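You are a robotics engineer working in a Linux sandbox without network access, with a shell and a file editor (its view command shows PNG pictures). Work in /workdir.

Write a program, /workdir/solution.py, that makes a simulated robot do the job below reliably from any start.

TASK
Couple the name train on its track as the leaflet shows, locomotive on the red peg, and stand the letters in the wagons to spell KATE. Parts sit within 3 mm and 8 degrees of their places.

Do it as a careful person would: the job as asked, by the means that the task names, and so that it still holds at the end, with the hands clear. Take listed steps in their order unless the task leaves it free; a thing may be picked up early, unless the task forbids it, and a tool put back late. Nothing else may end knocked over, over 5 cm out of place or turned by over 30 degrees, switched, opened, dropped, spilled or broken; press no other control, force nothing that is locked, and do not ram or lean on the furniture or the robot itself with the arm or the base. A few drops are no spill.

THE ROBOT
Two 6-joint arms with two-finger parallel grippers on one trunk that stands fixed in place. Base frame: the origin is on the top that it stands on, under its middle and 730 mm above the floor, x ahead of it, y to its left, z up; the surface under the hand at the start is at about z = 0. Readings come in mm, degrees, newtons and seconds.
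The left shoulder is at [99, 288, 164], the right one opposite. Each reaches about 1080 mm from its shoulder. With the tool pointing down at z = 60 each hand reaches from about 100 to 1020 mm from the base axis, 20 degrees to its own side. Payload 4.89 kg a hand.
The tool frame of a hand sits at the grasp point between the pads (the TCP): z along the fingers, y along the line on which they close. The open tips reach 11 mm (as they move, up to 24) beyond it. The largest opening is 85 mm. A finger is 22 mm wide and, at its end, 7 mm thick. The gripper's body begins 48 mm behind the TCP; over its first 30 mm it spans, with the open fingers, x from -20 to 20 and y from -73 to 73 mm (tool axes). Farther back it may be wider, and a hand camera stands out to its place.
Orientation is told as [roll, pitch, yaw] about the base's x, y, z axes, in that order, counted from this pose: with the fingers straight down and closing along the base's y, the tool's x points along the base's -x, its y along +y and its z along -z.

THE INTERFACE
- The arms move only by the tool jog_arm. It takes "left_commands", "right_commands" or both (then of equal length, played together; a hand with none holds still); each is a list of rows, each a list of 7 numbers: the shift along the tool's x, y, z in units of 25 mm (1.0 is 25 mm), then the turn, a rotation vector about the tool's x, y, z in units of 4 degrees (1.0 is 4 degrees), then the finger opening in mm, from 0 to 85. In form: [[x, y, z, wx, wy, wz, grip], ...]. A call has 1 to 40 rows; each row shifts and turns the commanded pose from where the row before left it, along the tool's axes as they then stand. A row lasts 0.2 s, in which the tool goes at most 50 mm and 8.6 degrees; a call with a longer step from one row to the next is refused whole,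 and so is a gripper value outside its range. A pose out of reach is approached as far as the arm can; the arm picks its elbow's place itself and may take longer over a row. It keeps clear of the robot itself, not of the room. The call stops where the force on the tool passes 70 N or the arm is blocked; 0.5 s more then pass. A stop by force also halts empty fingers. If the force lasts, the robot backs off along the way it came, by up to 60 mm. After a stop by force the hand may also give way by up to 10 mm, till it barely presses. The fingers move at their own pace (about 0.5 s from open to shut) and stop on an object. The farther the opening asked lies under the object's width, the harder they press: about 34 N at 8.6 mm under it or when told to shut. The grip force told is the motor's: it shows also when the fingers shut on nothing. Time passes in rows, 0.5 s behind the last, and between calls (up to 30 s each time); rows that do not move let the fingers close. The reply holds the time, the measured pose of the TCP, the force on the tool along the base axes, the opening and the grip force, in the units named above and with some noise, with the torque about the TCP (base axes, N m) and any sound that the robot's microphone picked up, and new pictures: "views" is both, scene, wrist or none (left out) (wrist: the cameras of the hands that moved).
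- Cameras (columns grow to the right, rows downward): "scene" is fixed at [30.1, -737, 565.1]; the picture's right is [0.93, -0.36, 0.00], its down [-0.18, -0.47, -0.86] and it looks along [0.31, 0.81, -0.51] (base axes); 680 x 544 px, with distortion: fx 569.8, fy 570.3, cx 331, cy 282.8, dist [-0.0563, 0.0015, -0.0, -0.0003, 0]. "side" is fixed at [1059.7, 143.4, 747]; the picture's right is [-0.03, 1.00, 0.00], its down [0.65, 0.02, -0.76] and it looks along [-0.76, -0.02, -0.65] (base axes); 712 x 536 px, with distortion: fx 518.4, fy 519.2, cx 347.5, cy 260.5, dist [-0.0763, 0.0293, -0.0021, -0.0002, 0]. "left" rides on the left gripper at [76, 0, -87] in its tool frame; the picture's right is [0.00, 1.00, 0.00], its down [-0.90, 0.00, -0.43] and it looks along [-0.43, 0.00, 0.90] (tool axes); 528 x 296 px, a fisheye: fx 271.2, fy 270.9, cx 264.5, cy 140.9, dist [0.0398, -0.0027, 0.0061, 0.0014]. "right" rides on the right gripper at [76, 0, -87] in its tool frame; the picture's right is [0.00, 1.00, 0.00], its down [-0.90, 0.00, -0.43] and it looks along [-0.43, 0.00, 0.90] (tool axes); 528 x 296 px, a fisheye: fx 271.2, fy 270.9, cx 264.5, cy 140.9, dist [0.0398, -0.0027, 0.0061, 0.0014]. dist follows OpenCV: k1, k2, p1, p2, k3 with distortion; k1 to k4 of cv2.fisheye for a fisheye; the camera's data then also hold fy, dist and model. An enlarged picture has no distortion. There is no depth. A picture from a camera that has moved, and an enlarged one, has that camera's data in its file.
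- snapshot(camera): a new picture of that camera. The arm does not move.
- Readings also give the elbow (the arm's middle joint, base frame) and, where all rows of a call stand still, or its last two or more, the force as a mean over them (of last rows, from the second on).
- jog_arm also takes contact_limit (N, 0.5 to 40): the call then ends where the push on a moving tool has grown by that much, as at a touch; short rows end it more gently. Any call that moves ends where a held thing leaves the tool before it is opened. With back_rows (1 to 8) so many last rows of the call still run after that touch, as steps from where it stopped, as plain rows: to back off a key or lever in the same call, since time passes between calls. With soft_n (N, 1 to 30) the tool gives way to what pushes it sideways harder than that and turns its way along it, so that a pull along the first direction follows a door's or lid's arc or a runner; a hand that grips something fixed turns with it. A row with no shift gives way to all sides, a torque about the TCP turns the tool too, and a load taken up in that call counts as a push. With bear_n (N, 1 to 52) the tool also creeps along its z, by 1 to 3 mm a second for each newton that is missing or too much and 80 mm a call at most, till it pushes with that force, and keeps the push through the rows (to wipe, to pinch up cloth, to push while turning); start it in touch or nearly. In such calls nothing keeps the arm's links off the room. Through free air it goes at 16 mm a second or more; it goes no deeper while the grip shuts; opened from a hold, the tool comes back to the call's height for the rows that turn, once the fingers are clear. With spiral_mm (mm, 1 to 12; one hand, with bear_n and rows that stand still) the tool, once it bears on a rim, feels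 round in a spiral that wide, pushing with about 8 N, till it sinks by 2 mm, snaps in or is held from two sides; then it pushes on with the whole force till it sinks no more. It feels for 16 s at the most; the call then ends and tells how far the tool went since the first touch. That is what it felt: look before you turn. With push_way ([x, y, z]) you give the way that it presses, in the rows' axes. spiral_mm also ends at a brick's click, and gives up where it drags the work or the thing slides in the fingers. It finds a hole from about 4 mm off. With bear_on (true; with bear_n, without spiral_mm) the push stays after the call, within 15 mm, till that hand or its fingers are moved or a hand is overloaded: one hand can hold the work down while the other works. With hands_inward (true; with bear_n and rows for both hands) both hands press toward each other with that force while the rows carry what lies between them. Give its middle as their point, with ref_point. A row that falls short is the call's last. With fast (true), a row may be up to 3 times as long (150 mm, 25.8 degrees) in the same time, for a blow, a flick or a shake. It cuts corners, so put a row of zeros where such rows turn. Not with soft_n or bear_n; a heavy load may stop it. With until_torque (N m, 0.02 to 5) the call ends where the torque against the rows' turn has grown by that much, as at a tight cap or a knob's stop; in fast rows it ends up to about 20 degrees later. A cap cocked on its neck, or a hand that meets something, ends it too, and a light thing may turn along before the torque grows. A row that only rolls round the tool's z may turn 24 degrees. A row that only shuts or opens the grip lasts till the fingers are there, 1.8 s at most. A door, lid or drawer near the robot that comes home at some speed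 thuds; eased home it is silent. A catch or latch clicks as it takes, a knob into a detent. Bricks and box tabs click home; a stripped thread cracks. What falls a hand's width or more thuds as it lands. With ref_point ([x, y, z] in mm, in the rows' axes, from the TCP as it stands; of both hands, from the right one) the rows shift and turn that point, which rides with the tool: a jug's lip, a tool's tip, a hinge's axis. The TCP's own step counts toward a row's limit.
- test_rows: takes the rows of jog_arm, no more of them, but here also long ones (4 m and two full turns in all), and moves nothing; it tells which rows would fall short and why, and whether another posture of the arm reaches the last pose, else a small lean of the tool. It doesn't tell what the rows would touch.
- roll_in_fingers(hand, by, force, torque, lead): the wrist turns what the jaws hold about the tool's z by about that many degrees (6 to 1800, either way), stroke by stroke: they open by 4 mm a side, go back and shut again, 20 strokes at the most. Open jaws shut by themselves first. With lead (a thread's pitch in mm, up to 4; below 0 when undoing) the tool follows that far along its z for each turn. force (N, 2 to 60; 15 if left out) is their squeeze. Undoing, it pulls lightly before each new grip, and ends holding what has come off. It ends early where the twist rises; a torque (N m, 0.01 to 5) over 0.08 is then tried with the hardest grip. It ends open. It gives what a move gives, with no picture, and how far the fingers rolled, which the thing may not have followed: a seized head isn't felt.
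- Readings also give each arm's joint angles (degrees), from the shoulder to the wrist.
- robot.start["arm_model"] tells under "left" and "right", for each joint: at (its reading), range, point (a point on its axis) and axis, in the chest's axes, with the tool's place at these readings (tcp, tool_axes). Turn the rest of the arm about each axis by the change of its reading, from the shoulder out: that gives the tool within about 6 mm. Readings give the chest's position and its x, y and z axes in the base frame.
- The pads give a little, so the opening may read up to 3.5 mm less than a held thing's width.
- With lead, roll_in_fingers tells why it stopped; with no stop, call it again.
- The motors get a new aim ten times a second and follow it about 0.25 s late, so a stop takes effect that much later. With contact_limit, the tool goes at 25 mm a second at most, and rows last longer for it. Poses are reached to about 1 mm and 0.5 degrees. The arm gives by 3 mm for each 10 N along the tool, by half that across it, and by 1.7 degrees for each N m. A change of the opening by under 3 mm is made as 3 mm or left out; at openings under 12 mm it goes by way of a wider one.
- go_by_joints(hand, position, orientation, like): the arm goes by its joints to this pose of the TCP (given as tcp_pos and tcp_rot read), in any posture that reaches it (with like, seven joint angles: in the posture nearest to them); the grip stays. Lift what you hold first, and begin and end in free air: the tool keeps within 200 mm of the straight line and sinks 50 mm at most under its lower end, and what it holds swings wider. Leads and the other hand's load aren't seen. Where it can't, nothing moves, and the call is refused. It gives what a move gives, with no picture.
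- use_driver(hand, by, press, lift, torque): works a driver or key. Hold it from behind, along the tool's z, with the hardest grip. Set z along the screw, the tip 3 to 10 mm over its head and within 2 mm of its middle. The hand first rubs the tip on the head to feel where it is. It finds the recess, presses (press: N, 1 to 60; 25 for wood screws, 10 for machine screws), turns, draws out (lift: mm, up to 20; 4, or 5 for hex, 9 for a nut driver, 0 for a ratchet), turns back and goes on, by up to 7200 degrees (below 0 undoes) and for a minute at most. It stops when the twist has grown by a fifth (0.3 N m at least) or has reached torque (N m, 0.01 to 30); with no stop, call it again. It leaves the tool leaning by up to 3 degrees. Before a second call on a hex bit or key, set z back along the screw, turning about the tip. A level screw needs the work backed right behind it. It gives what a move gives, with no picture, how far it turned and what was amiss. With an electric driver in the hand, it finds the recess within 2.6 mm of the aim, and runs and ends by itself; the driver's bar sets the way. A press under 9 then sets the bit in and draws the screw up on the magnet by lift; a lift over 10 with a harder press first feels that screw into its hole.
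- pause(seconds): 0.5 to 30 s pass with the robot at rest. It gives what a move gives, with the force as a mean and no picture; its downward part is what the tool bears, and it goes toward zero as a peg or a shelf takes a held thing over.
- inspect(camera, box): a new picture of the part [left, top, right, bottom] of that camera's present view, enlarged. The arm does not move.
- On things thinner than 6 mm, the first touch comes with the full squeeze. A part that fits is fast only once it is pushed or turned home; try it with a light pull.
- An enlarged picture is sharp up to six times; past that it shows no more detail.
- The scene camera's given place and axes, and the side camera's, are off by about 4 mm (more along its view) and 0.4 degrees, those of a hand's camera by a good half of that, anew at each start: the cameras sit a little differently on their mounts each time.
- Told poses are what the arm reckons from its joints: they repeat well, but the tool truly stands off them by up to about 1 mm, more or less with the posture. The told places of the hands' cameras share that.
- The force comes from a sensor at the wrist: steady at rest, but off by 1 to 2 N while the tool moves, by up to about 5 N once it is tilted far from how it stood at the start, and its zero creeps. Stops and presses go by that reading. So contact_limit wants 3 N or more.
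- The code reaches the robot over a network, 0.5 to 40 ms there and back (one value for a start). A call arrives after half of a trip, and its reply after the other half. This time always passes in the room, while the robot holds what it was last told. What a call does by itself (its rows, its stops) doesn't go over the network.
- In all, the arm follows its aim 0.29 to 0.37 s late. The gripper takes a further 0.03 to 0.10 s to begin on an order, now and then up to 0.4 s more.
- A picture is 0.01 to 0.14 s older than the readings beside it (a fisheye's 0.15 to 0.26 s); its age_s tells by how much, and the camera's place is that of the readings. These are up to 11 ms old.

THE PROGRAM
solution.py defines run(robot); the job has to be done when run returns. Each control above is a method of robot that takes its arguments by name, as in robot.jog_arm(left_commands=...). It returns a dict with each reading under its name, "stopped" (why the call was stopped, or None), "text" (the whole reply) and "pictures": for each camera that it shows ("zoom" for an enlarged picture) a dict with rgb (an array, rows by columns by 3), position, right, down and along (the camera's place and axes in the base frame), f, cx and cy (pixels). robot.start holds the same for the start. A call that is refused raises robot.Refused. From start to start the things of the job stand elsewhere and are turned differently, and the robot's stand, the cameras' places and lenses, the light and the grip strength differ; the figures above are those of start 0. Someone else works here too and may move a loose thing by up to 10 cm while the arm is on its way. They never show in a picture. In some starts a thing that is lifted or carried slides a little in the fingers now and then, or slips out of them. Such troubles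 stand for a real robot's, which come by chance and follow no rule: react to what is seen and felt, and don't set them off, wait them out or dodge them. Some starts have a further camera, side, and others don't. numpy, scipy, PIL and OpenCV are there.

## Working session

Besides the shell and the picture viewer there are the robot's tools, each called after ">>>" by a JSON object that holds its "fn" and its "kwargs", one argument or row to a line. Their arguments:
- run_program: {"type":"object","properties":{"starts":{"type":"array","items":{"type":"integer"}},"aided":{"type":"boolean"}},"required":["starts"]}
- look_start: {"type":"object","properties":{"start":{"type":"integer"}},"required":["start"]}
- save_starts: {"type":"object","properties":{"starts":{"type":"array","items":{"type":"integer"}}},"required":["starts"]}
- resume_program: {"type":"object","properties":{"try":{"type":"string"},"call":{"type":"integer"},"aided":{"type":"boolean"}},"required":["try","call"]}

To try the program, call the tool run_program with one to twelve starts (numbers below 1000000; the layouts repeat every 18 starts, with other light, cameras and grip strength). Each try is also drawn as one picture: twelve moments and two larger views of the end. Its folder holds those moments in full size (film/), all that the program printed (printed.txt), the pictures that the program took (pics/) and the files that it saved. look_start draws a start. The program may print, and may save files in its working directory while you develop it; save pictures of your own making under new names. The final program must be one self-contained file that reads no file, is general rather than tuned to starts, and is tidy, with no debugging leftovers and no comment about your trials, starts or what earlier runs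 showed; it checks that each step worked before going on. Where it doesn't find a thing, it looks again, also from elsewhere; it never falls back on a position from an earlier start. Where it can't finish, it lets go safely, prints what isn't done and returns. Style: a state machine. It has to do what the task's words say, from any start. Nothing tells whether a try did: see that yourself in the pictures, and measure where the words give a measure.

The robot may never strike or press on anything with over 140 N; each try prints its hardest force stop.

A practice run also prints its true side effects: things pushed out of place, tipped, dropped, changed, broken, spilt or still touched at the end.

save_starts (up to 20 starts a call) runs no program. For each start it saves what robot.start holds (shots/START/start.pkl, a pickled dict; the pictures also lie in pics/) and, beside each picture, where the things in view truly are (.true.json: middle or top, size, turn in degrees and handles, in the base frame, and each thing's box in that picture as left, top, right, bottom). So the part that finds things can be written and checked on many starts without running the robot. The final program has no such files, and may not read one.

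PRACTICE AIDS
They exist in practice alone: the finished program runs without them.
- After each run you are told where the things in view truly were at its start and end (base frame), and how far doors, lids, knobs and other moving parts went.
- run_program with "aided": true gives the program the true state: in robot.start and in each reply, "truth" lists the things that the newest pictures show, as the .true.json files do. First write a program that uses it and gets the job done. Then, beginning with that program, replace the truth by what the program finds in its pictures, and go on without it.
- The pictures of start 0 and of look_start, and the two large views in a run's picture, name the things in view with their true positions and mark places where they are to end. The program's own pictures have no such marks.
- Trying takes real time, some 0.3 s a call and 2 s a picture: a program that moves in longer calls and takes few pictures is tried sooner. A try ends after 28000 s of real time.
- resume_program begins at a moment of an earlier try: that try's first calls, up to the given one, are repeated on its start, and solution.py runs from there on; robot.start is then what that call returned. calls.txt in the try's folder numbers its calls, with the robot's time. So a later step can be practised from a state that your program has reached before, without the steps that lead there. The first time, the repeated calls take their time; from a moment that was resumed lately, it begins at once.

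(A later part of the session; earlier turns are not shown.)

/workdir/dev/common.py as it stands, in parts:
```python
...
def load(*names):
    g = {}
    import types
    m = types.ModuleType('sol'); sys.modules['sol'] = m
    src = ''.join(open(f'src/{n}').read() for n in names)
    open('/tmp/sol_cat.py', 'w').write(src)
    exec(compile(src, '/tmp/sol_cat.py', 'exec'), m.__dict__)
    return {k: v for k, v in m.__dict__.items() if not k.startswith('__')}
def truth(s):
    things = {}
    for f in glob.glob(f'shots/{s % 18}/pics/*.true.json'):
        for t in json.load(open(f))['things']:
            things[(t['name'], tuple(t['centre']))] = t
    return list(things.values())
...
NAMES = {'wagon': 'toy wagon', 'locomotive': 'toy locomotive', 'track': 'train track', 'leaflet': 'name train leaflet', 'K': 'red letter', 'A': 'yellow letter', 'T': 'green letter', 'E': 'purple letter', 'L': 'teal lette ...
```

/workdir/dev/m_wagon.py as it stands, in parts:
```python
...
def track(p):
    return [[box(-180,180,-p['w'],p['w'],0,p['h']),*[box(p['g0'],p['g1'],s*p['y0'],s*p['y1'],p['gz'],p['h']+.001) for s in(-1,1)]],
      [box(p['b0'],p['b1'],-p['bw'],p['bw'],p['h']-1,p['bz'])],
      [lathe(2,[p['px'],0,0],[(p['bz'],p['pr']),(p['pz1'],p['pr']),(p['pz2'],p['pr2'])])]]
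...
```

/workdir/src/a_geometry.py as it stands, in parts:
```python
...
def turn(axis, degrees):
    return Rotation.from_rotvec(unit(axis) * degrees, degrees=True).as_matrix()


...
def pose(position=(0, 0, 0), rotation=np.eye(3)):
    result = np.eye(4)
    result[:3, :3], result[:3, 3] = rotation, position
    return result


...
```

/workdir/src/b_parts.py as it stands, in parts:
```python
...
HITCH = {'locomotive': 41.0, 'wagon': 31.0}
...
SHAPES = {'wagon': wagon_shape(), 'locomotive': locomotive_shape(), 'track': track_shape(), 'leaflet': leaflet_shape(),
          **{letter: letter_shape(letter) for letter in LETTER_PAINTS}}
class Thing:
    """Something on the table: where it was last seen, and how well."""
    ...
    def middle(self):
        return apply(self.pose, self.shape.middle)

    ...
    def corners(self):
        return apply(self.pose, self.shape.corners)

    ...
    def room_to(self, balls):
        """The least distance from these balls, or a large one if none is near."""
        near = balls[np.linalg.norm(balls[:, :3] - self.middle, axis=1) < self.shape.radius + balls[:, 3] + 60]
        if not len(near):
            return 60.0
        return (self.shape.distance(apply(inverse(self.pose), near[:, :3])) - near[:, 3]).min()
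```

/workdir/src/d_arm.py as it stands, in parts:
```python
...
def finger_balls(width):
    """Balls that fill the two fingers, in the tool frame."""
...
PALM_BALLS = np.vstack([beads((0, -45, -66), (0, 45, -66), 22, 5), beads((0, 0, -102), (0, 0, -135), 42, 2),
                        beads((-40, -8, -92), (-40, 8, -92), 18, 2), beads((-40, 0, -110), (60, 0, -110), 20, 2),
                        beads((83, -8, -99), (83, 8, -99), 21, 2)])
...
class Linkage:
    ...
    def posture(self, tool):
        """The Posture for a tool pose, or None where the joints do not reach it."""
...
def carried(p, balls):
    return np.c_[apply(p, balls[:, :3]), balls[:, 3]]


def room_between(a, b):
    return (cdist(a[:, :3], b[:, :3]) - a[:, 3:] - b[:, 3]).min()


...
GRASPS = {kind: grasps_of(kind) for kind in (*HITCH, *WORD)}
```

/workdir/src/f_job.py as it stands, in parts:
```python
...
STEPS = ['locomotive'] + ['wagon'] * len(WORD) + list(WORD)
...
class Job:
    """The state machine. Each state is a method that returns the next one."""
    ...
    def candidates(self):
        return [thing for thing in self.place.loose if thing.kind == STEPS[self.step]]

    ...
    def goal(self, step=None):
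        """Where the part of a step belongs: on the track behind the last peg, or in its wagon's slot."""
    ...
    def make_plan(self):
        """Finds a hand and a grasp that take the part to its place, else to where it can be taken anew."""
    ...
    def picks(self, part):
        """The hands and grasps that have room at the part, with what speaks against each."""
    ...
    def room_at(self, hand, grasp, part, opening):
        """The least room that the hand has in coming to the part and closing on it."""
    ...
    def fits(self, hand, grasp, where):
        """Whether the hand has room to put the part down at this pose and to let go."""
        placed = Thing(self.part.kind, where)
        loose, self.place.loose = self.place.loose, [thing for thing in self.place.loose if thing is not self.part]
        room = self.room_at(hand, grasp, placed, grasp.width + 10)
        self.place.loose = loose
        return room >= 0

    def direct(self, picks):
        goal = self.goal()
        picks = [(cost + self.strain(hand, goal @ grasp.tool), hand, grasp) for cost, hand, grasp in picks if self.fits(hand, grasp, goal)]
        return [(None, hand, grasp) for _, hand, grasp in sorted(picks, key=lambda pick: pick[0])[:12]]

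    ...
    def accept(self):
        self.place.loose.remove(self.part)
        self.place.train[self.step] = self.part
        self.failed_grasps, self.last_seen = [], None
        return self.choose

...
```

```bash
        if sighting.score > GOOD_ENOUGH:
            change = sighting.thing.pose @ inverse(track.pose)
            for thing in (track, *self.place.train.values()):
                thing.pose = change @ thing.pose
        if support is not track:
            sighting = view.fit(support, support.pose, SETTLED * (1, 1, 0.5, 1, 1, 1))
            support.pose = sighting.thing.pose if sighting.score > GOOD_ENOUGH else support.pose
        if sighting.score <= GOOD_ENOUGH:
            raise Mishap('the train is not where it was')

    def sight_joint(self):
        """Measures the held part and its place in one picture."""
        goal = self.goal()
        joint = apply(goal, (-HITCH[self.part.kind] / 2, 0, 15) if self.part.kind in HITCH else (0, 0, 5))
        view = self.place.view(self.plan.hand, (joint + self.part.middle) / 2, 62)
        self.sight_load(view)
        self.sight_train(view, self.step)

    def tool_for(self, where, height=0.0):
        return shifted(where @ inverse(self.plan.hand.hold), height * Z)

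    def put_in_place(self):
        """Lines the part up over its place, lowers it by feel, and lets go once it is seen to be home."""
        hand = self.plan.hand
        if not self.place.travel(hand, self.tool_for(self.goal(), 40)):
            raise Mishap('the hand finds no way to the train')
        for _ in range(5):
            self.sight_joint()
            for _ in range(3):
                if hand.feel_to(self.tool_for(self.goal(), 13), 4) > 3:
                    raise Mishap('the part met something above its place')
                self.sight_joint()
                if np.linalg.norm((self.tool_for(self.goal()) - hand.tool)[:2, 3]) < 0.6:
                    break
            hand.feel_to(shifted(hand.aim, (self.tool_for(self.goal(), -0.8) - hand.tool)[2, 3] * Z), 1.2)
            self.sight_joint()
            if self.is_home(self.part):
                return self.let_go
            hand.follow(line(hand.aim, self.tool_for(self.goal(), 20) * (0, 0, 0, 0) + shifted(hand.aim, 18 * Z), 5))
        raise Mishap('the part does not go into its place')

    def set_down(self):
        """Stands the part on the table, to take it anew."""
        hand, stop = self.plan.hand, self.plan.stop
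        if not self.place.travel(hand, self.tool_for(stop, BOARD_HEIGHT + 25)):
            raise Mishap('the hand finds no way to a free spot')
        self.sight_load(self.place.view(hand, self.part.middle, 1.3 * self.part.shape.radius))
        hand.feel_to(self.tool_for(stop, BOARD_HEIGHT + 5), 4)
        hand.feel_to(self.tool_for(stop, -3), 1.2, 4)
        self.release(hand)
        return self.choose

    def release(self, hand):
        """Opens the fingers a little and draws them off the part."""
        part, hand.load = hand.load, None
        if part:
            part.merit = 1.0
            self.place.loose.append(part)
            self.last_seen = part.middle
        hand.grip(min(max(hand.width + 10, hand.opening), WIDE_OPEN))
        hand.feel_to(backed(hand.aim, 50), 5, 15)

    def let_go(self):
        """Lets go, and sees that the part stays where it belongs."""
        hand, part = self.plan.hand, self.part
        self.release(hand)
        view = self.place.view(hand, part.middle, 70)
        view.blockers.append(part)
        self.sight_train(view, self.step)
        sighting = view.fit(part, part.pose, np.repeat([1.5, 2.0], 3))
        part.pose = sighting.thing.pose
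        if sighting.score > GOOD_ENOUGH and self.is_home(part):
            return self.accept
        self.trouble = 'the part did not stay in its place'
        return self.choose

    def accept(self):
        self.place.loose.remove(self.part)
        self.place.train[self.step] = self.part
        self.failed_grasps, self.last_seen = [], None
        return self.choose

    # Ending

    def recover(self):
        print('MISHAP', self.trouble)
        return None

    def inspect(self):
        for hand in self.place.hands:
            self.place.park(hand)
        return None

    def give_up(self):
        print('Not done:', self.trouble)
        return None


def run(robot):
    Job(robot).run()
EOF
sed -i 's/, contact_limit=None)/)/; s/self.tool_for(self.goal(), 20) \* (0, 0, 0, 0) + //' src/f_job.py
cat > dev/trace.py <<'EOF'


# ---- dev tracing
import time as _time, pickle as _pickle, sys as _sys
np.set_printoptions(suppress=True, linewidth=200)
_T = dict(n=0, t=0.0, view=None, items=[], log=open('trace.txt', 'w'), truth=None, t0=_time.time())
def _log(*a):
    print(f"[{_T['t']:.0f}]", *a, file=_T['log'], flush=True)
def _desc(t):
    R = t.pose[:3, :3]
    return f"{t.kind} {t.middle.round(1)} yaw {np.degrees(np.arctan2(R[1,0],R[0,0])):.1f} tilt {t.tilt:.1f}"
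def _flush():
    v = _T['view']
    if v is None: return
    im = cv2.resize(v._rgb, None, fx=1.5, fy=1.5, interpolation=cv2.INTER_CUBIC)
    for kind, p, known, text in _T['items']:
        t = Thing(kind, p)
        P = apply(p, t.shape.edges[t.shape.edges_from(apply(inverse(p), v.eye))])
        keep = v.blockers; v.blockers = [Thing(b.kind, q, b.shape) for b, q in v._blockers if b is not known]
        for u in v.project(P[v.shows(P)]):
            cv2.circle(im, tuple(((u + .5) * 24 - 8).astype(int)), 12, (255, 0, 255), -1, cv2.LINE_AA, 4)
        v.blockers = keep
        cv2.putText(im, text, tuple((v.project(t.landmark) * 1.5).clip(30, 700).astype(int)), 0, 0.7, (255, 255, 0), 2)
    cv2.imwrite(f"v{v._n:03d}.jpg", im[:, :, ::-1], [cv2.IMWRITE_JPEG_QUALITY, 85])
    _T['view'], _T['items'] = None, []
def _wrap(cls, name, after):
    f = getattr(cls, name)
    def g(self, *a, **k):
        r = f(self, *a, **k); after(self, r, *a, **k); return r
    g.__name__ = name; setattr(cls, name, g)
def _view_init(self, r, picture, camera, blockers=()):
    _flush(); _T['n'] += 1; self._n = _T['n']; self._rgb = picture['rgb']; _T['view'] = self
    self._blockers = [(b, b.pose.copy()) for b in blockers]
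    _pickle.dump(dict(png=cv2.imencode('.png', picture['rgb'])[1], f=picture['f'], cx=picture['cx'], cy=picture['cy'], camera=camera, width=_T.get('width'),
                      blockers=[(b.kind, b.pose) for b in blockers], state=_T.get('state'), part=_T['job'].part and (_T['job'].part.kind, _T['job'].part.pose)), open(f"v{self._n:03d}.pkl", 'wb'))
    _log('  view', self._n)
_wrap(View, '__init__', _view_init)
_depth = [0]
def _traced(name):
    f = getattr(View, name)
    def g(self, known, *a, **k):
        _depth[0] += 1
        try: r = f(self, known, *a, **k)
        finally: _depth[0] -= 1
        if not _depth[0]:
            if known.pose is not None:
                _log(f'    {name} {known.kind} s{r.score:.2f} sh{r.shown:.2f} d', to_twist(inverse(known.pose) @ r.thing.pose).round(2))
                _T['items'] = [i for i in _T['items'] if i[2] is not known]
            elif r.merit > 0.3: _log(f'    seen {_desc(r.thing)} s{r.score:.2f} sh{r.shown:.2f}')
            if known.pose is not None or r.merit > 0.3: _T['items'].append((known.kind, r.thing.pose, known, f'{r.score:.2f}'))
        return r
    setattr(View, name, g)
_traced('fit'); _traced('find')
_wrap(Hand, 'feel_to', lambda s, r, goal, *a, **k: _log(f'  feel {s.side} to {goal[:3,3].round(1)} off {(s.tool-goal)[:3,3].round(1)} F {_T["F"][s.side]}'))
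_wrap(Hand, 'grip', lambda s, r, o: _log(f'  grip {o:.0f} -> {s.width} F {_T["F"][s.side]}'))
_wrap(Hand, 'reaches', lambda s, r, p: r or _log('  unreachable', s.side, p[-1][:3, 3].round(), _T['text'][:200]))
_wrap(Workplace, 'travel', lambda s, r, h, g, *a, **k: _log(f'  travel {h.side} {g[:3,3].round()} tilt {angle_between(g[:3,2],-Z):.0f} {r}'))
_cal = Hand.calibrate
def _calibrate(self, track, looks):
    m = self.mount; _cal(self, track, looks); _log('  mount', self.side, len(looks), to_twist(inverse(m) @ self.mount).round(2), _desc(track))
Hand.calibrate = _calibrate
_hv = Hand.view
def _hand_view(self, *a, **k):
    _T['width'] = self.width; return _hv(self, *a, **k)
Hand.view = _hand_view
_wrap(Job, 'is_home', lambda s, r, part, step=None: _log('  home?', r, part.kind, to_twist(inverse(s.goal(step)) @ part.pose).round(2)))
def _state(name):
    f = getattr(Job, name)
    def g(self):
        _T['state'] = name; _T['job'] = self
        extra = ''
        if name in ('examine', 'make_plan'): extra = _desc(self.part)
        if name == 'pick':
            G = self.plan.grasp; extra = f"{self.plan.hand.side} w{G.width} o{G.opening} cost {G.cost:.1f} z {G.tool[:3,2].round(2)} x {G.tool[:3,0].round(2)} stop {None if self.plan.stop is None else self.plan.stop[:3,3].round()}"
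        if name in ('recover', 'give_up', 'search'): extra = getattr(self, 'trouble', ''); print(f"[{_T['t']:.0f}] {name} step {self.step}: {extra}")
        _log(name.upper(), f'step {self.step} call {_T.get("calls")}', extra)
        return f(self)
    g.__name__ = name; setattr(Job, name, g)
for _n in ('begin find_leaflet survey calibrate choose search examine make_plan pick put_in_place set_down let_go accept recover inspect give_up finish find_track put_aside').split():
    if hasattr(Job, _n): _state(_n)
class _Robot:
    def __init__(self, robot): self._r = robot; self.start = robot.start; self.Refused = robot.Refused
    def __getattr__(self, name):
        def call(**k):
            _T['calls'] = _T.get('calls', 0) + 1
            r = getattr(self._r, name)(**k)
            _T['t'] = r.get('time_s', _T['t']); _T['text'] = r['text']
            if 'left_ft_force' in r: _T['F'] = {s: r[s + '_ft_force'] for s in ('left', 'right')}
            if r['stopped']: _log('  STOPPED', r['stopped'][:150])
            snd = [f'{a}: {b}' for a, b in r.items() if 'sound' in a or 'heard' in a or 'microphone' in a]
            if snd: _log('  SOUND', snd)
            return r
        return call
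_run = run
def run(robot):
    try:
        _run(_Robot(robot))
    finally:
        _flush(); j = _T['job']
        print(f"end t={_T['t']:.0f} calls={_T.get('calls')} views={_T['n']} real={_time.time()-_T['t0']:.0f} cpu={_time.process_time():.0f} tries={list(j.tries.values())} placed={len(j.place.train)}")
EOF
cat > dev/build.sh <<'EOF'
#!/bin/sh
cd /workdir && cat src/a_geometry.py src/b_parts.py src/c_vision.py src/d_arm.py src/e_cell.py src/f_job.py "$@" > solution.py && python3 -c "import solution" && wc -l solution.py
EOF
chmod +x dev/build.sh; dev/build.sh dev/trace.py; rm -f trace.txt
python3 - <<'EOF'
import sys; sys.path.insert(0,'dev')
from common import *
g=load('a_geometry.py','b_parts.py','c_vision.py','d_arm.py','e_cell.py','f_job.py'); globals().update(g)
np.set_printoptions(suppress=True)
class R: start=pickle.load(open('shots/0/start.pkl','rb'))
h=Hand(R,'left')
d=turn(Y,24)@-Z
for over in (0,1):
    T=h.aiming_at(np.array([300,0,0.]),d,230,over); print(T.round(2), unit(apply(inverse(T@h.mount),(300,0,0))))
EOF
```

```text
1508 solution.py
[[ -0.76  -0.    -0.65 393.82]
 [ -0.     1.    -0.     0.97]
 [  0.65  -0.    -0.76  94.73]
 [  0.     0.     0.     1.  ]] [-0.         -0.15643447  0.98768834]
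[[  0.99   0.    -0.13 307.62]
 [  0.    -1.     0.    -0.97]
 [ -0.13  -0.    -0.99 133.11]
 [  0.     0.     0.     1.  ]] [-0.         -0.15643447  0.98768834]
```

>>> {"fn": "run_program", "kwargs": {
  "starts": [15]
}}

```text
start 15: the program ran to its end; ended at 242 s after 104 calls; force stops 0; side effects: none; picture: runs/007_start15/film.png
truly, at the start (base frame, mm): train track middle [303.0, 10.0, 17.0], turned -89.0 degrees; toy locomotive middle [492.0, 300.0, 29.0], turned 94.0 degrees; toy wagon middle [176.0, 305.0, 20.0], turned 85.0 degrees; toy wagon middle [167.0, 89.0, 15.0], turned -19.0 degrees; toy wagon middle [423.0, 338.0, 27.0], turned -71.0 degrees; toy wagon middle [294.0, 402.0, 27.0], turned 83.0 degrees; purple letter middle [400.0, -265.0, 30.0], turned -90.0 degrees; red letter middle [325.0, -265.0, 30.0], turned -90.0 degrees; green letter middle [325.0, -365.0, 30.0], turned -90.0 degrees; yellow letter middle [250.0, -365.0, 30.0], turned -90.0 degrees; name train leaflet middle [560.0, 10.0, 133.0], turned -90.0 degrees; pink letter middle [400.0, -365.0, 30.0], turned -90.0 degrees; wagon board middle [320.0, 335.0, 6.0], turned -90.0 degrees; letter board middle [320.0, -315.0, 6.0], turned -90.0 degrees
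truly, at the end (base frame, mm): train track middle [303.0, 10.0, 17.0], turned -89.0 degrees; toy locomotive middle [492.0, 300.0, 29.0], turned 94.0 degrees; toy wagon middle [176.0, 305.0, 20.0], turned 85.0 degrees; toy wagon middle [167.0, 89.0, 15.0], turned -19.0 degrees; toy wagon middle [423.0, 338.0, 27.0], turned -71.0 degrees; toy wagon middle [294.0, 402.0, 27.0], turned 83.0 degrees; purple letter middle [400.0, -265.0, 30.0], turned -90.0 degrees; red letter middle [325.0, -265.0, 30.0], turned -90.0 degrees; green letter middle [325.0, -365.0, 30.0], turned -90.0 degrees; yellow letter middle [250.0, -365.0, 30.0], turned -90.0 degrees; wagon board middle [320.0, 335.0, 6.0], turned -90.0 degrees; name train leaflet middle [560.0, 10.0, 133.0], turned -90.0 degrees
[242] give_up step 0: no hand finds a way to take the part
Not done: no hand finds a way to take the part
end t=242 calls=104 views=30 real=965 cpu=110 tries=[11] placed=0
```

```bash
cd /workdir && cut -c1-170 runs/007_start15/trace.txt | head -130; ls runs/007_start15 | head -5
```

```text
[0] BEGIN step None call None 
[9]   travel left [125. 150. 650.] tilt 0 True
[15]   travel right [ 125. -150.  650.] tilt 0 True
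[15] FIND_LEAFLET step None call 6 
[18]   travel right [308.  -0. 520.] tilt 24 True
[18]   view 1
[18]     seen leaflet [566.1  15.6 127.7] yaw -89.4 tilt 0.3 s0.56 sh1.00
[21]   travel right [375. -63. 556.] tilt 16 True
[21]   view 2
[21]     seen leaflet [562.9  11.6 129.9] yaw -90.2 tilt 0.7 s0.90 sh0.77
[21] SURVEY step None call 12 
[25]   travel right [384.  -0. 363.] tilt 2 True
[25]   view 3
[30]   travel right [185. -53. 363.] tilt 2 True
[30]   view 4
[30]     seen track [300.3  10.3  16.1] yaw -88.9 tilt 0.5 s0.69 sh0.98
[30]     seen wagon [164.5  90.9  13.1] yaw -18.4 tilt 1.2 s0.64 sh1.00
[30]     seen wagon [462.   20.3  20.4] yaw 79.6 tilt 124.9 s0.66 sh0.46
[30]     seen wagon [38.  20.3 19.1] yaw 92.0 tilt 168.1 s0.38 sh0.64
[39]   travel right [ 125. -150.  650.] tilt 0 True
[43]   travel left [153. 211. 363.] tilt 2 True
[43]   view 5
[43]     seen wagon [176.5 304.6  17.2] yaw 85.7 tilt 19.7 s0.60 sh1.00
[43]     seen wagon [168.5  88.8  12.7] yaw -18.7 tilt 1.6 s0.60 sh1.00
[43]     seen wagon [168.5  88.7  12.7] yaw -18.6 tilt 1.6 s0.60 sh1.00
[50]   travel left [383. 211. 363.] tilt 2 True
[50]   view 6
[50]     seen locomotive [493.4 300.1  24.4] yaw 93.9 tilt 0.3 s0.56 sh1.00
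[50]     seen wagon [423.8 337.9  23.3] yaw -71.0 tilt 0.5 s0.66 sh1.00
[57]   travel left [391. 390. 363.] tilt 2 True
[57]   view 7
[57]     seen locomotive [494.  300.4  25. ] yaw 93.8 tilt 0.4 s0.59 sh1.00
[57]     seen wagon [424.3 338.1  25.6] yaw -71.5 tilt 1.8 s0.62 sh1.00
[57]     seen wagon [295.  402.3  23.8] yaw 83.4 tilt 1.9 s0.59 sh0.99
[57]     seen wagon [295.  402.3  23.8] yaw 83.4 tilt 1.8 s0.59 sh0.99
[65]   travel left [214. 358. 363.] tilt 2 True
[65]   view 8
[65]     seen wagon [294.8 403.3  23.1] yaw 83.2 tilt 1.1 s0.64 sh1.00
[76]   travel left [125. 150. 650.] tilt 0 True
[81]   travel right [ 414. -157.  363.] tilt 2 True
[81]   view 9
[81]     seen K [ 328.2 -263.3   29.4] yaw -90.3 tilt 1.0 s0.64 sh1.00
[81]     seen T [ 327.2 -364.7   27.5] yaw 89.1 tilt 2.8 s0.63 sh0.97
[81]     seen E [ 403.9 -264.    29.2] yaw -87.8 tilt 3.1 s0.82 sh1.00
[81]     seen N [ 402.7 -362.7   29.7] yaw -89.9 tilt 1.5 s0.70 sh1.00
[90]   travel right [ 215. -149.  363.] tilt 2 True
[90]   view 10
[90]     seen K [ 328.1 -265.4   28.5] yaw -89.6 tilt 0.9 s0.62 sh1.00
[90]     seen A [ 253.3 -362.8   33.3] yaw -86.1 tilt 4.6 s0.83 sh1.00
[90]     seen T [ 327.7 -365.3   28.9] yaw 89.8 tilt 1.3 s0.68 sh1.00
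[90]     seen L [ 252.9 -265.2   29.6] yaw -89.7 tilt 1.5 s0.60 sh1.00
[90]     seen N [ 401.7 -364.1   30.6] yaw -90.1 tilt 1.1 s0.59 sh0.69
[100]   travel right [ 245. -367.  363.] tilt 2 True
[100]   view 11
[100]     seen A [ 252.  -366.5   31.1] yaw 83.6 tilt 2.7 s0.66 sh1.00
[100]     seen T [ 327.6 -367.    29.3] yaw 89.8 tilt 0.5 s0.68 sh1.00
[100]     seen L [ 253.8 -267.6   32. ] yaw -91.2 tilt 1.2 s0.75 sh0.99
[100]     seen N [ 402.5 -367.4   28.6] yaw -90.1 tilt 0.5 s0.74 sh1.00
[113]   travel right [ 414. -367.  363.] tilt 2 True
[113]   view 12
[113]     seen A [ 254.  -362.8   29.7] yaw -91.4 tilt 0.6 s0.63 sh1.00
[113]     seen T [ 319.  -555.    31.6] yaw -0.5 tilt 20.5 s0.31 sh0.88
[113]     seen T [ 328.6 -362.5   30.6] yaw 89.9 tilt 0.4 s0.66 sh1.00
[113]     seen E [ 404.9 -256.3   29.9] yaw 91.0 tilt 18.4 s0.76 sh0.74
[113]     seen N [ 403.  -363.    29.9] yaw -90.3 tilt 0.7 s0.73 sh1.00
[113] CALIBRATE step None call 46 
[132]   travel right [305. 148. 148.] tilt 8 True
[132]   view 13
[132]     find track s0.90 sh0.33 d [ 3.56  1.41 -1.85  0.49 -0.54 -0.08]
[143]   travel right [295. 157. 148.] tilt 8 True
[143]   view 14
[143]     find track s0.87 sh0.41 d [-0.07  7.09 -2.36  0.43 -0.49 -0.07]
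[147]   travel right [290. 153. 148.] tilt 8 True
[147]   view 15
[147]     find track s0.92 sh0.37 d [-2.85  5.56 -3.17  0.76 -0.52 -0.2 ]
[152]   travel right [295. 143. 148.] tilt 8 True
[152]   view 16
[152]     find track s0.85 sh0.33 d [-2.02 -0.11 -2.51 -0.03 -0.46 -0.17]
[152]   mount right 4 [-3.02  1.18 -3.18  0.03 -0.16 -0.03] track [303.3  10.3  16.8] yaw -89.0 tilt 0.0
[158]   travel right [ 125. -150.  650.] tilt 0 True
[164]   travel left [308. 152. 147.] tilt 8 True
[164]   view 17
[164]     find track s0.91 sh0.35 d [ 0.17 -0.25 -1.71  0.5  -0.09  0.41]
[167]   travel left [304. 157. 147.] tilt 8 True
[167]   view 18
[167]     find track s0.76 sh0.40 d [ 4.12  0.1  -2.74  0.12  0.13  0.29]
[174]   travel left [294. 153. 147.] tilt 8 True
[174]   view 19
[174]     find track s0.57 sh0.39 d [ -0.27  10.88 -17.63   9.4    0.91   0.54]
[179]   travel left [298. 143. 147.] tilt 8 True
[179]   view 20
[179]     find track s0.85 sh0.33 d [-2.02  1.46 -1.76 -0.19 -0.28  0.26]
[179]   mount left 4 [ 0.2  -1.29 -3.34 -0.01 -0.13 -0.04] track [304.5  10.1  16.1] yaw -88.7 tilt 0.0
[179] CHOOSE step None call 74 
[179] EXAMINE step 0 call 74 locomotive [494.  300.4  25. ] yaw 93.8 tilt 0.4
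[182]   travel left [463. 247. 193.] tilt 20 True
[182]   view 21
[182]     seen locomotive [492.7 299.2  26.5] yaw 93.6 tilt 0.6 s0.65 sh1.00
[182]     seen wagon [423.  336.6  25.3] yaw -71.2 tilt 0.3 s0.66 sh1.00
[182]   home? False locomotive [-161.49  194.55  -11.71    0.95    0.06 -177.7 ]
[182] MAKE_PLAN step 0 call 77 locomotive [492.7 299.2  26.5] yaw 93.6 tilt 0.6
[182] CHOOSE step 0 call 77 
[182] EXAMINE step 0 call 77 locomotive [492.7 299.2  26.5] yaw 93.6 tilt 0.6
[190]   travel left [461. 246. 194.] tilt 20 True
[190]   view 22
[190]     seen locomotive [493.  299.3  26.6] yaw 93.7 tilt 0.6 s0.66 sh1.00
[190]     seen wagon [423.1 336.6  25.6] yaw -71.2 tilt 0.3 s0.67 sh1.00
[190]   home? False locomotive [-161.6   194.8   -11.55    0.91    0.03 -177.61]
[190] MAKE_PLAN step 0 call 80 locomotive [493.  299.3  26.6] yaw 93.7 tilt 0.6
[190] CHOOSE step 0 call 80 
[190] EXAMINE step 0 call 80 locomotive [493.  299.3  26.6] yaw 93.7 tilt 0.6
[196]   travel left [462. 246. 194.] tilt 20 True
[196]   view 23
[196]     seen locomotive [492.9 299.3  26.5] yaw 93.7 tilt 0.6 s0.65 sh1.00
[196]     seen wagon [423.1 336.6  25.4] yaw -71.2 tilt 0.3 s0.67 sh1.00
[196]   home? False locomotive [-161.61  194.81  -11.62    0.91    0.09 -177.61]
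[196] MAKE_PLAN step 0 call 83 locomotive [492.9 299.3  26.5] yaw 93.7 tilt 0.6
[196] CHOOSE step 0 call 83 
[196] EXAMINE step 0 call 83 locomotive [492.9 299.3  26.5] yaw 93.7 tilt 0.6
[202]   travel left [462. 246. 194.] tilt 20 True
[202]   view 24
[202]     seen locomotive [493.  299.3  26.5] yaw 93.6 tilt 0.7 s0.65 sh1.00
[202]     seen wagon [423.1 336.5  25.5] yaw -71.2 tilt 0.3 s0.66 sh1.00
[202]   home? False locomotive [-161.57  194.81  -11.65    1.      0.06 -177.64]
[202] MAKE_PLAN step 0 call 86 locomotive [493.  299.3  26.5] yaw 93.6 tilt 0.7
[202] CHOOSE step 0 call 86 
[202] EXAMINE step 0 call 86 locomotive [493.  299.3  26.5] yaw 93.6 tilt 0.7
[209]   travel left [462. 246. 194.] tilt 20 True
[209]   view 25
[209]     seen locomotive [493.  299.3  26.5] yaw 93.6 tilt 0.6 s0.66 sh1.00
calls.txt
film
film.png
pics
printed.txt
```

```bash
cd /workdir && cat > dev/o_plan.py <<'EOF'
import sys; sys.path.insert(0,'dev')
from common import *
g=load('a_geometry.py','b_parts.py','c_vision.py','d_arm.py','e_cell.py','f_job.py'); globals().update(g)
np.set_printoptions(suppress=True,linewidth=200)
KIND={v:k for k,v in NAMES.items()}
class Fake:
    class Refused(Exception): pass
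    def __init__(s,n): s.start=pickle.load(open(f'shots/{n}/start.pkl','rb'))
    def test_rows(s,**k): return dict(text='every row is in reach')
def thing_of(t,way=0):
    k=KIND[t['name']]; R=turn(Z,t['yaw'])
    if t['tilt']>60: R=R@turn(X,t['tilt']*(1 if way%2 else -1))
    elif t['tilt']>2: R=R@turn(turn(Z,90*way)@X,t['tilt'])
    th=Thing(k,pose(np.array(t['centre'])-R@SHAPES[k].middle,R)); th.merit=0.7
    if k in HITCH and t['tilt']>2: th.pose[2,3]-=th.corners[:,2].min()
    return th
def setup(s,way=0):
    job=Job(Fake(s)); P=job.place
    for h in P.hands: h.tool=h.aim=h.rest.copy()
    for t in truth(s):
        if t['name'] not in KIND: continue
        th=thing_of(t,way)
        if th.kind=='track': th.pose[2,3]=0; P.track=th
        elif th.kind=='leaflet': P.leaflet=th
        else: P.loose.append(th)
    class V:
        def clutter(s,p,r): return 0.0
    P.overviews=[V()]
    return job
if __name__=='__main__':
  for s in map(int,sys.argv[1:]):
    job=setup(s,s); P=job.place; out=[]; t0=time.time()
    for step in range(9):
        job.step=step
        if not job.candidates(): out.append(STEPS[step]+' missing'); continue
        job.part=min(job.candidates(),key=job.awkwardness)
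        for rep in range(3):
            n=len(job.picks(job.part)); st=job.make_plan()
            if st!=job.pick: out.append(f'FAIL{step} {job.part.middle.round()} picks {n}'); break
            G=job.plan.grasp
            out.append(f"{STEPS[step][0]}:{job.plan.hand.side[0]}{G.cost:.1f}({n})"+('' if job.plan.stop is None else f'>{job.plan.stop[:2,3].round()}'))
            if job.plan.stop is None: break
            job.part.pose=job.plan.stop
        job.part.pose=job.goal(); job.accept()
    print(s,f'{time.time()-t0:.0f}s',*out)
EOF
python3 - <<'EOF'
import sys; sys.path.insert(0,'dev')
from o_plan import *
job=setup(15); P=job.place; job.step=0; job.part=job.candidates()[0]
pk=job.picks(job.part); print(len(pk), len(job.direct(pk)))
h=P.hands[0]; G=GRASPS['locomotive'][0]
print(job.room_at(h,G,job.part,G.opening), job.fits(h,G,job.goal()))
for T in (job.part.pose@G.tool, job.goal()@G.tool):
    p=h.linkage.posture(T); f=carried(T,finger_balls(G.width)); palm=carried(T,PALM_BALLS)
    print(T[:3,3], p and (room_between(np.vstack([f,palm]),p.forearm), job.part.room_to(palm), P.track.room_to(f), P.leaflet.room_to(palm)))
EOF
```

```text
0 0
-6.510490682543612 True
[492.42202667 293.9647375   46.44261841] (np.float64(114.57931649266439), np.float64(32.967618410498744), 60.0, np.float64(14.489509317456388))
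[300.71373476 140.98004807  56.56761841] (np.float64(102.93375639588575), 60.0, np.float64(17.599999999999966), np.float64(140.87176360537427))
```

```bash
cd /workdir && python3 - <<'EOF'
import sys; sys.path.insert(0,'dev')
from o_plan import *
job=setup(15); P=job.place; job.step=0; job.part=job.candidates()[0]
h=P.hands[0]
for G in GRASPS['locomotive'][:12:2]:
    T=job.part.pose@G.tool; p=h.linkage.posture(T); f=carried(T,finger_balls(G.width)); palm=carried(T,PALM_BALLS)
    print(round(job.room_at(h,G,job.part,G.opening),1),T[:3,3].round(),T[:3,0].round(1), p and [(t.kind,round(t.room_to(f)),round(t.room_to(palm)),round(t.room_to(p.wrist)),round(t.room_to(p.forearm))) for t in P.fixtures+P.loose if t.room_to(np.vstack([f,palm,p.wrist]))<30])
EOF
```

```text
-6.5 [492. 294.  46.] [ 0.1 -1.   0. ] [('leaflet', 55, 14, 37, 60), ('locomotive', -4, 33, 60, 60), ('wagon', 18, 48, 60, 60)]
-4.4 [492. 294.  46.] [-0.1  1.   0. ] [('leaflet', 55, 17, 37, 60), ('locomotive', -4, 33, 60, 60), ('wagon', 18, 48, 60, 60)]
-20.0 [493. 288.  48.] [ 0.1 -1.  -0.3] [('leaflet', 41, 1, 32, 60), ('locomotive', 0, 32, 60, 60), ('wagon', 18, 48, 60, 60)]
-17.1 [493. 288.  48.] [-0.1  1.   0.3] [('leaflet', 41, 4, 32, 60), ('locomotive', 0, 32, 60, 60), ('wagon', 18, 48, 60, 60)]
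-34.1 [493. 283.  48.] [ 0.1 -0.9 -0.5] [('leaflet', 25, -13, 23, 118), ('locomotive', 0, 28, 60, 60), ('wagon', 20, 60, 60, 60)]
-23.0 [493. 283.  48.] [-0.1  0.9  0.5] [('leaflet', 25, -2, 23, 118), ('locomotive', 0, 28, 60, 60), ('wagon', 20, 60, 60, 60)]
```

```bash
cd /workdir && ls -la --time-style=full-iso runs/007_start15/v0*.pkl | awk '{print $7,$9}' | cut -c1-8,19- | tr '\n' ' '; echo; ls -la --time-style=full-iso runs/007_start15/pics/*.png | awk '{print $7,$9}' | cut -c1-8,19- | sed 's/runs.007_start15.pics.//' | tr '\n' ' '; echo; ls -la --time-style=full-iso runs/006_start*/film.png runs/006_start*/pics/008_zoom.png | awk '{print $7,$9}' | cut -c1-8,19-; nproc; uptime
```

```text
10:07:23 runs/007_start15/v001.pkl 10:07:34 runs/007_start15/v002.pkl 10:07:45 runs/007_start15/v003.pkl 10:08:00 runs/007_start15/v004.pkl 10:08:47 runs/007_start15/v005.pkl 10:09:17 runs/007_start15/v006.pkl 10:09:52 runs/007_start15/v007.pkl 10:10:30 runs/007_start15/v008.pkl 10:11:43 runs/007_start15/v009.pkl 10:12:23 runs/007_start15/v010.pkl 10:12:57 runs/007_start15/v011.pkl 10:13:51 runs/007_start15/v012.pkl 10:14:55 runs/007_start15/v013.pkl 10:15:39 runs/007_start15/v014.pkl 10:15:56 runs/007_start15/v015.pkl 10:16:19 runs/007_start15/v016.pkl 10:17:00 runs/007_start15/v017.pkl 10:17:12 runs/007_start15/v018.pkl 10:17:33 runs/007_start15/v019.pkl 10:17:52 runs/007_start15/v020.pkl 10:18:04 runs/007_start15/v021.pkl 10:18:36 runs/007_start15/v022.pkl 10:19:02 runs/007_start15/v023.pkl 10:19:35 runs/007_start15/v024.pkl 10:20:06 runs/007_start15/v025.pkl 10:20:41 runs/007_start15/v026.pkl 10:21:09 runs/007_start15/v027.pkl 10:21:35 runs/007_start15/v028.pkl 10:21:59 runs/007_start15/v029.pkl 10:22:26 runs/007_start15/v030.pkl 
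00:00:00 000_left.png 00:00:00 000_right.png 00:00:00 000_scene.png 00:00:00 000_side.png 00:00:00 011_zoom.png 00:00:00 015_zoom.png 00:00:00 018_zoom.png 00:00:00 022_zoom.png 00:00:00 029_zoom.png 00:00:00 033_zoom.png 00:00:00 037_zoom.png 00:00:00 041_zoom.png 00:00:00 048_zoom.png 00:00:00 052_zoom.png 00:00:00 056_zoom.png 00:00:00 060_zoom.png 00:00:00 066_zoom.png 00:00:00 071_zoom.png 00:00:00 074_zoom.png 00:00:00 078_zoom.png 00:00:00 084_zoom.png 00:00:00 087_zoom.png 00:00:00 091_zoom.png 00:00:00 094_zoom.png 00:00:00 097_zoom.png 00:00:00 101_zoom.png 00:00:00 104_zoom.png 00:00:00 108_zoom.png 00:00:00 111_zoom.png 00:00:00 115_zoom.png 00:00:00 118_zoom.png 00:00:00 122_zoom.png 00:00:00 125_zoom.png 00:00:00 129_zoom.png 
00:00:00 runs/006_start0/film.png
00:00:00 runs/006_start0/pics/008_zoom.png
00:00:00 runs/006_start12/film.png
00:00:00 runs/006_start12/pics/008_zoom.png
00:00:00 runs/006_start13/film.png
00:00:00 runs/006_start13/pics/008_zoom.png
00:00:00 runs/006_start14/film.png
00:00:00 runs/006_start14/pics/008_zoom.png
00:00:00 runs/006_start3/film.png
00:00:00 runs/006_start3/pics/008_zoom.png
00:00:00 runs/006_start4/film.png
00:00:00 runs/006_start4/pics/008_zoom.png
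00:00:00 runs/006_start5/film.png
00:00:00 runs/006_start5/pics/008_zoom.png
00:00:00 runs/006_start7/film.png
00:00:00 runs/006_start7/pics/008_zoom.png
00:00:00 runs/006_start9/film.png
00:00:00 runs/006_start9/pics/008_zoom.png
2
 10:24:14 up  1:40,  0 users,  load average: 0.14, 0.13, 0.17
```

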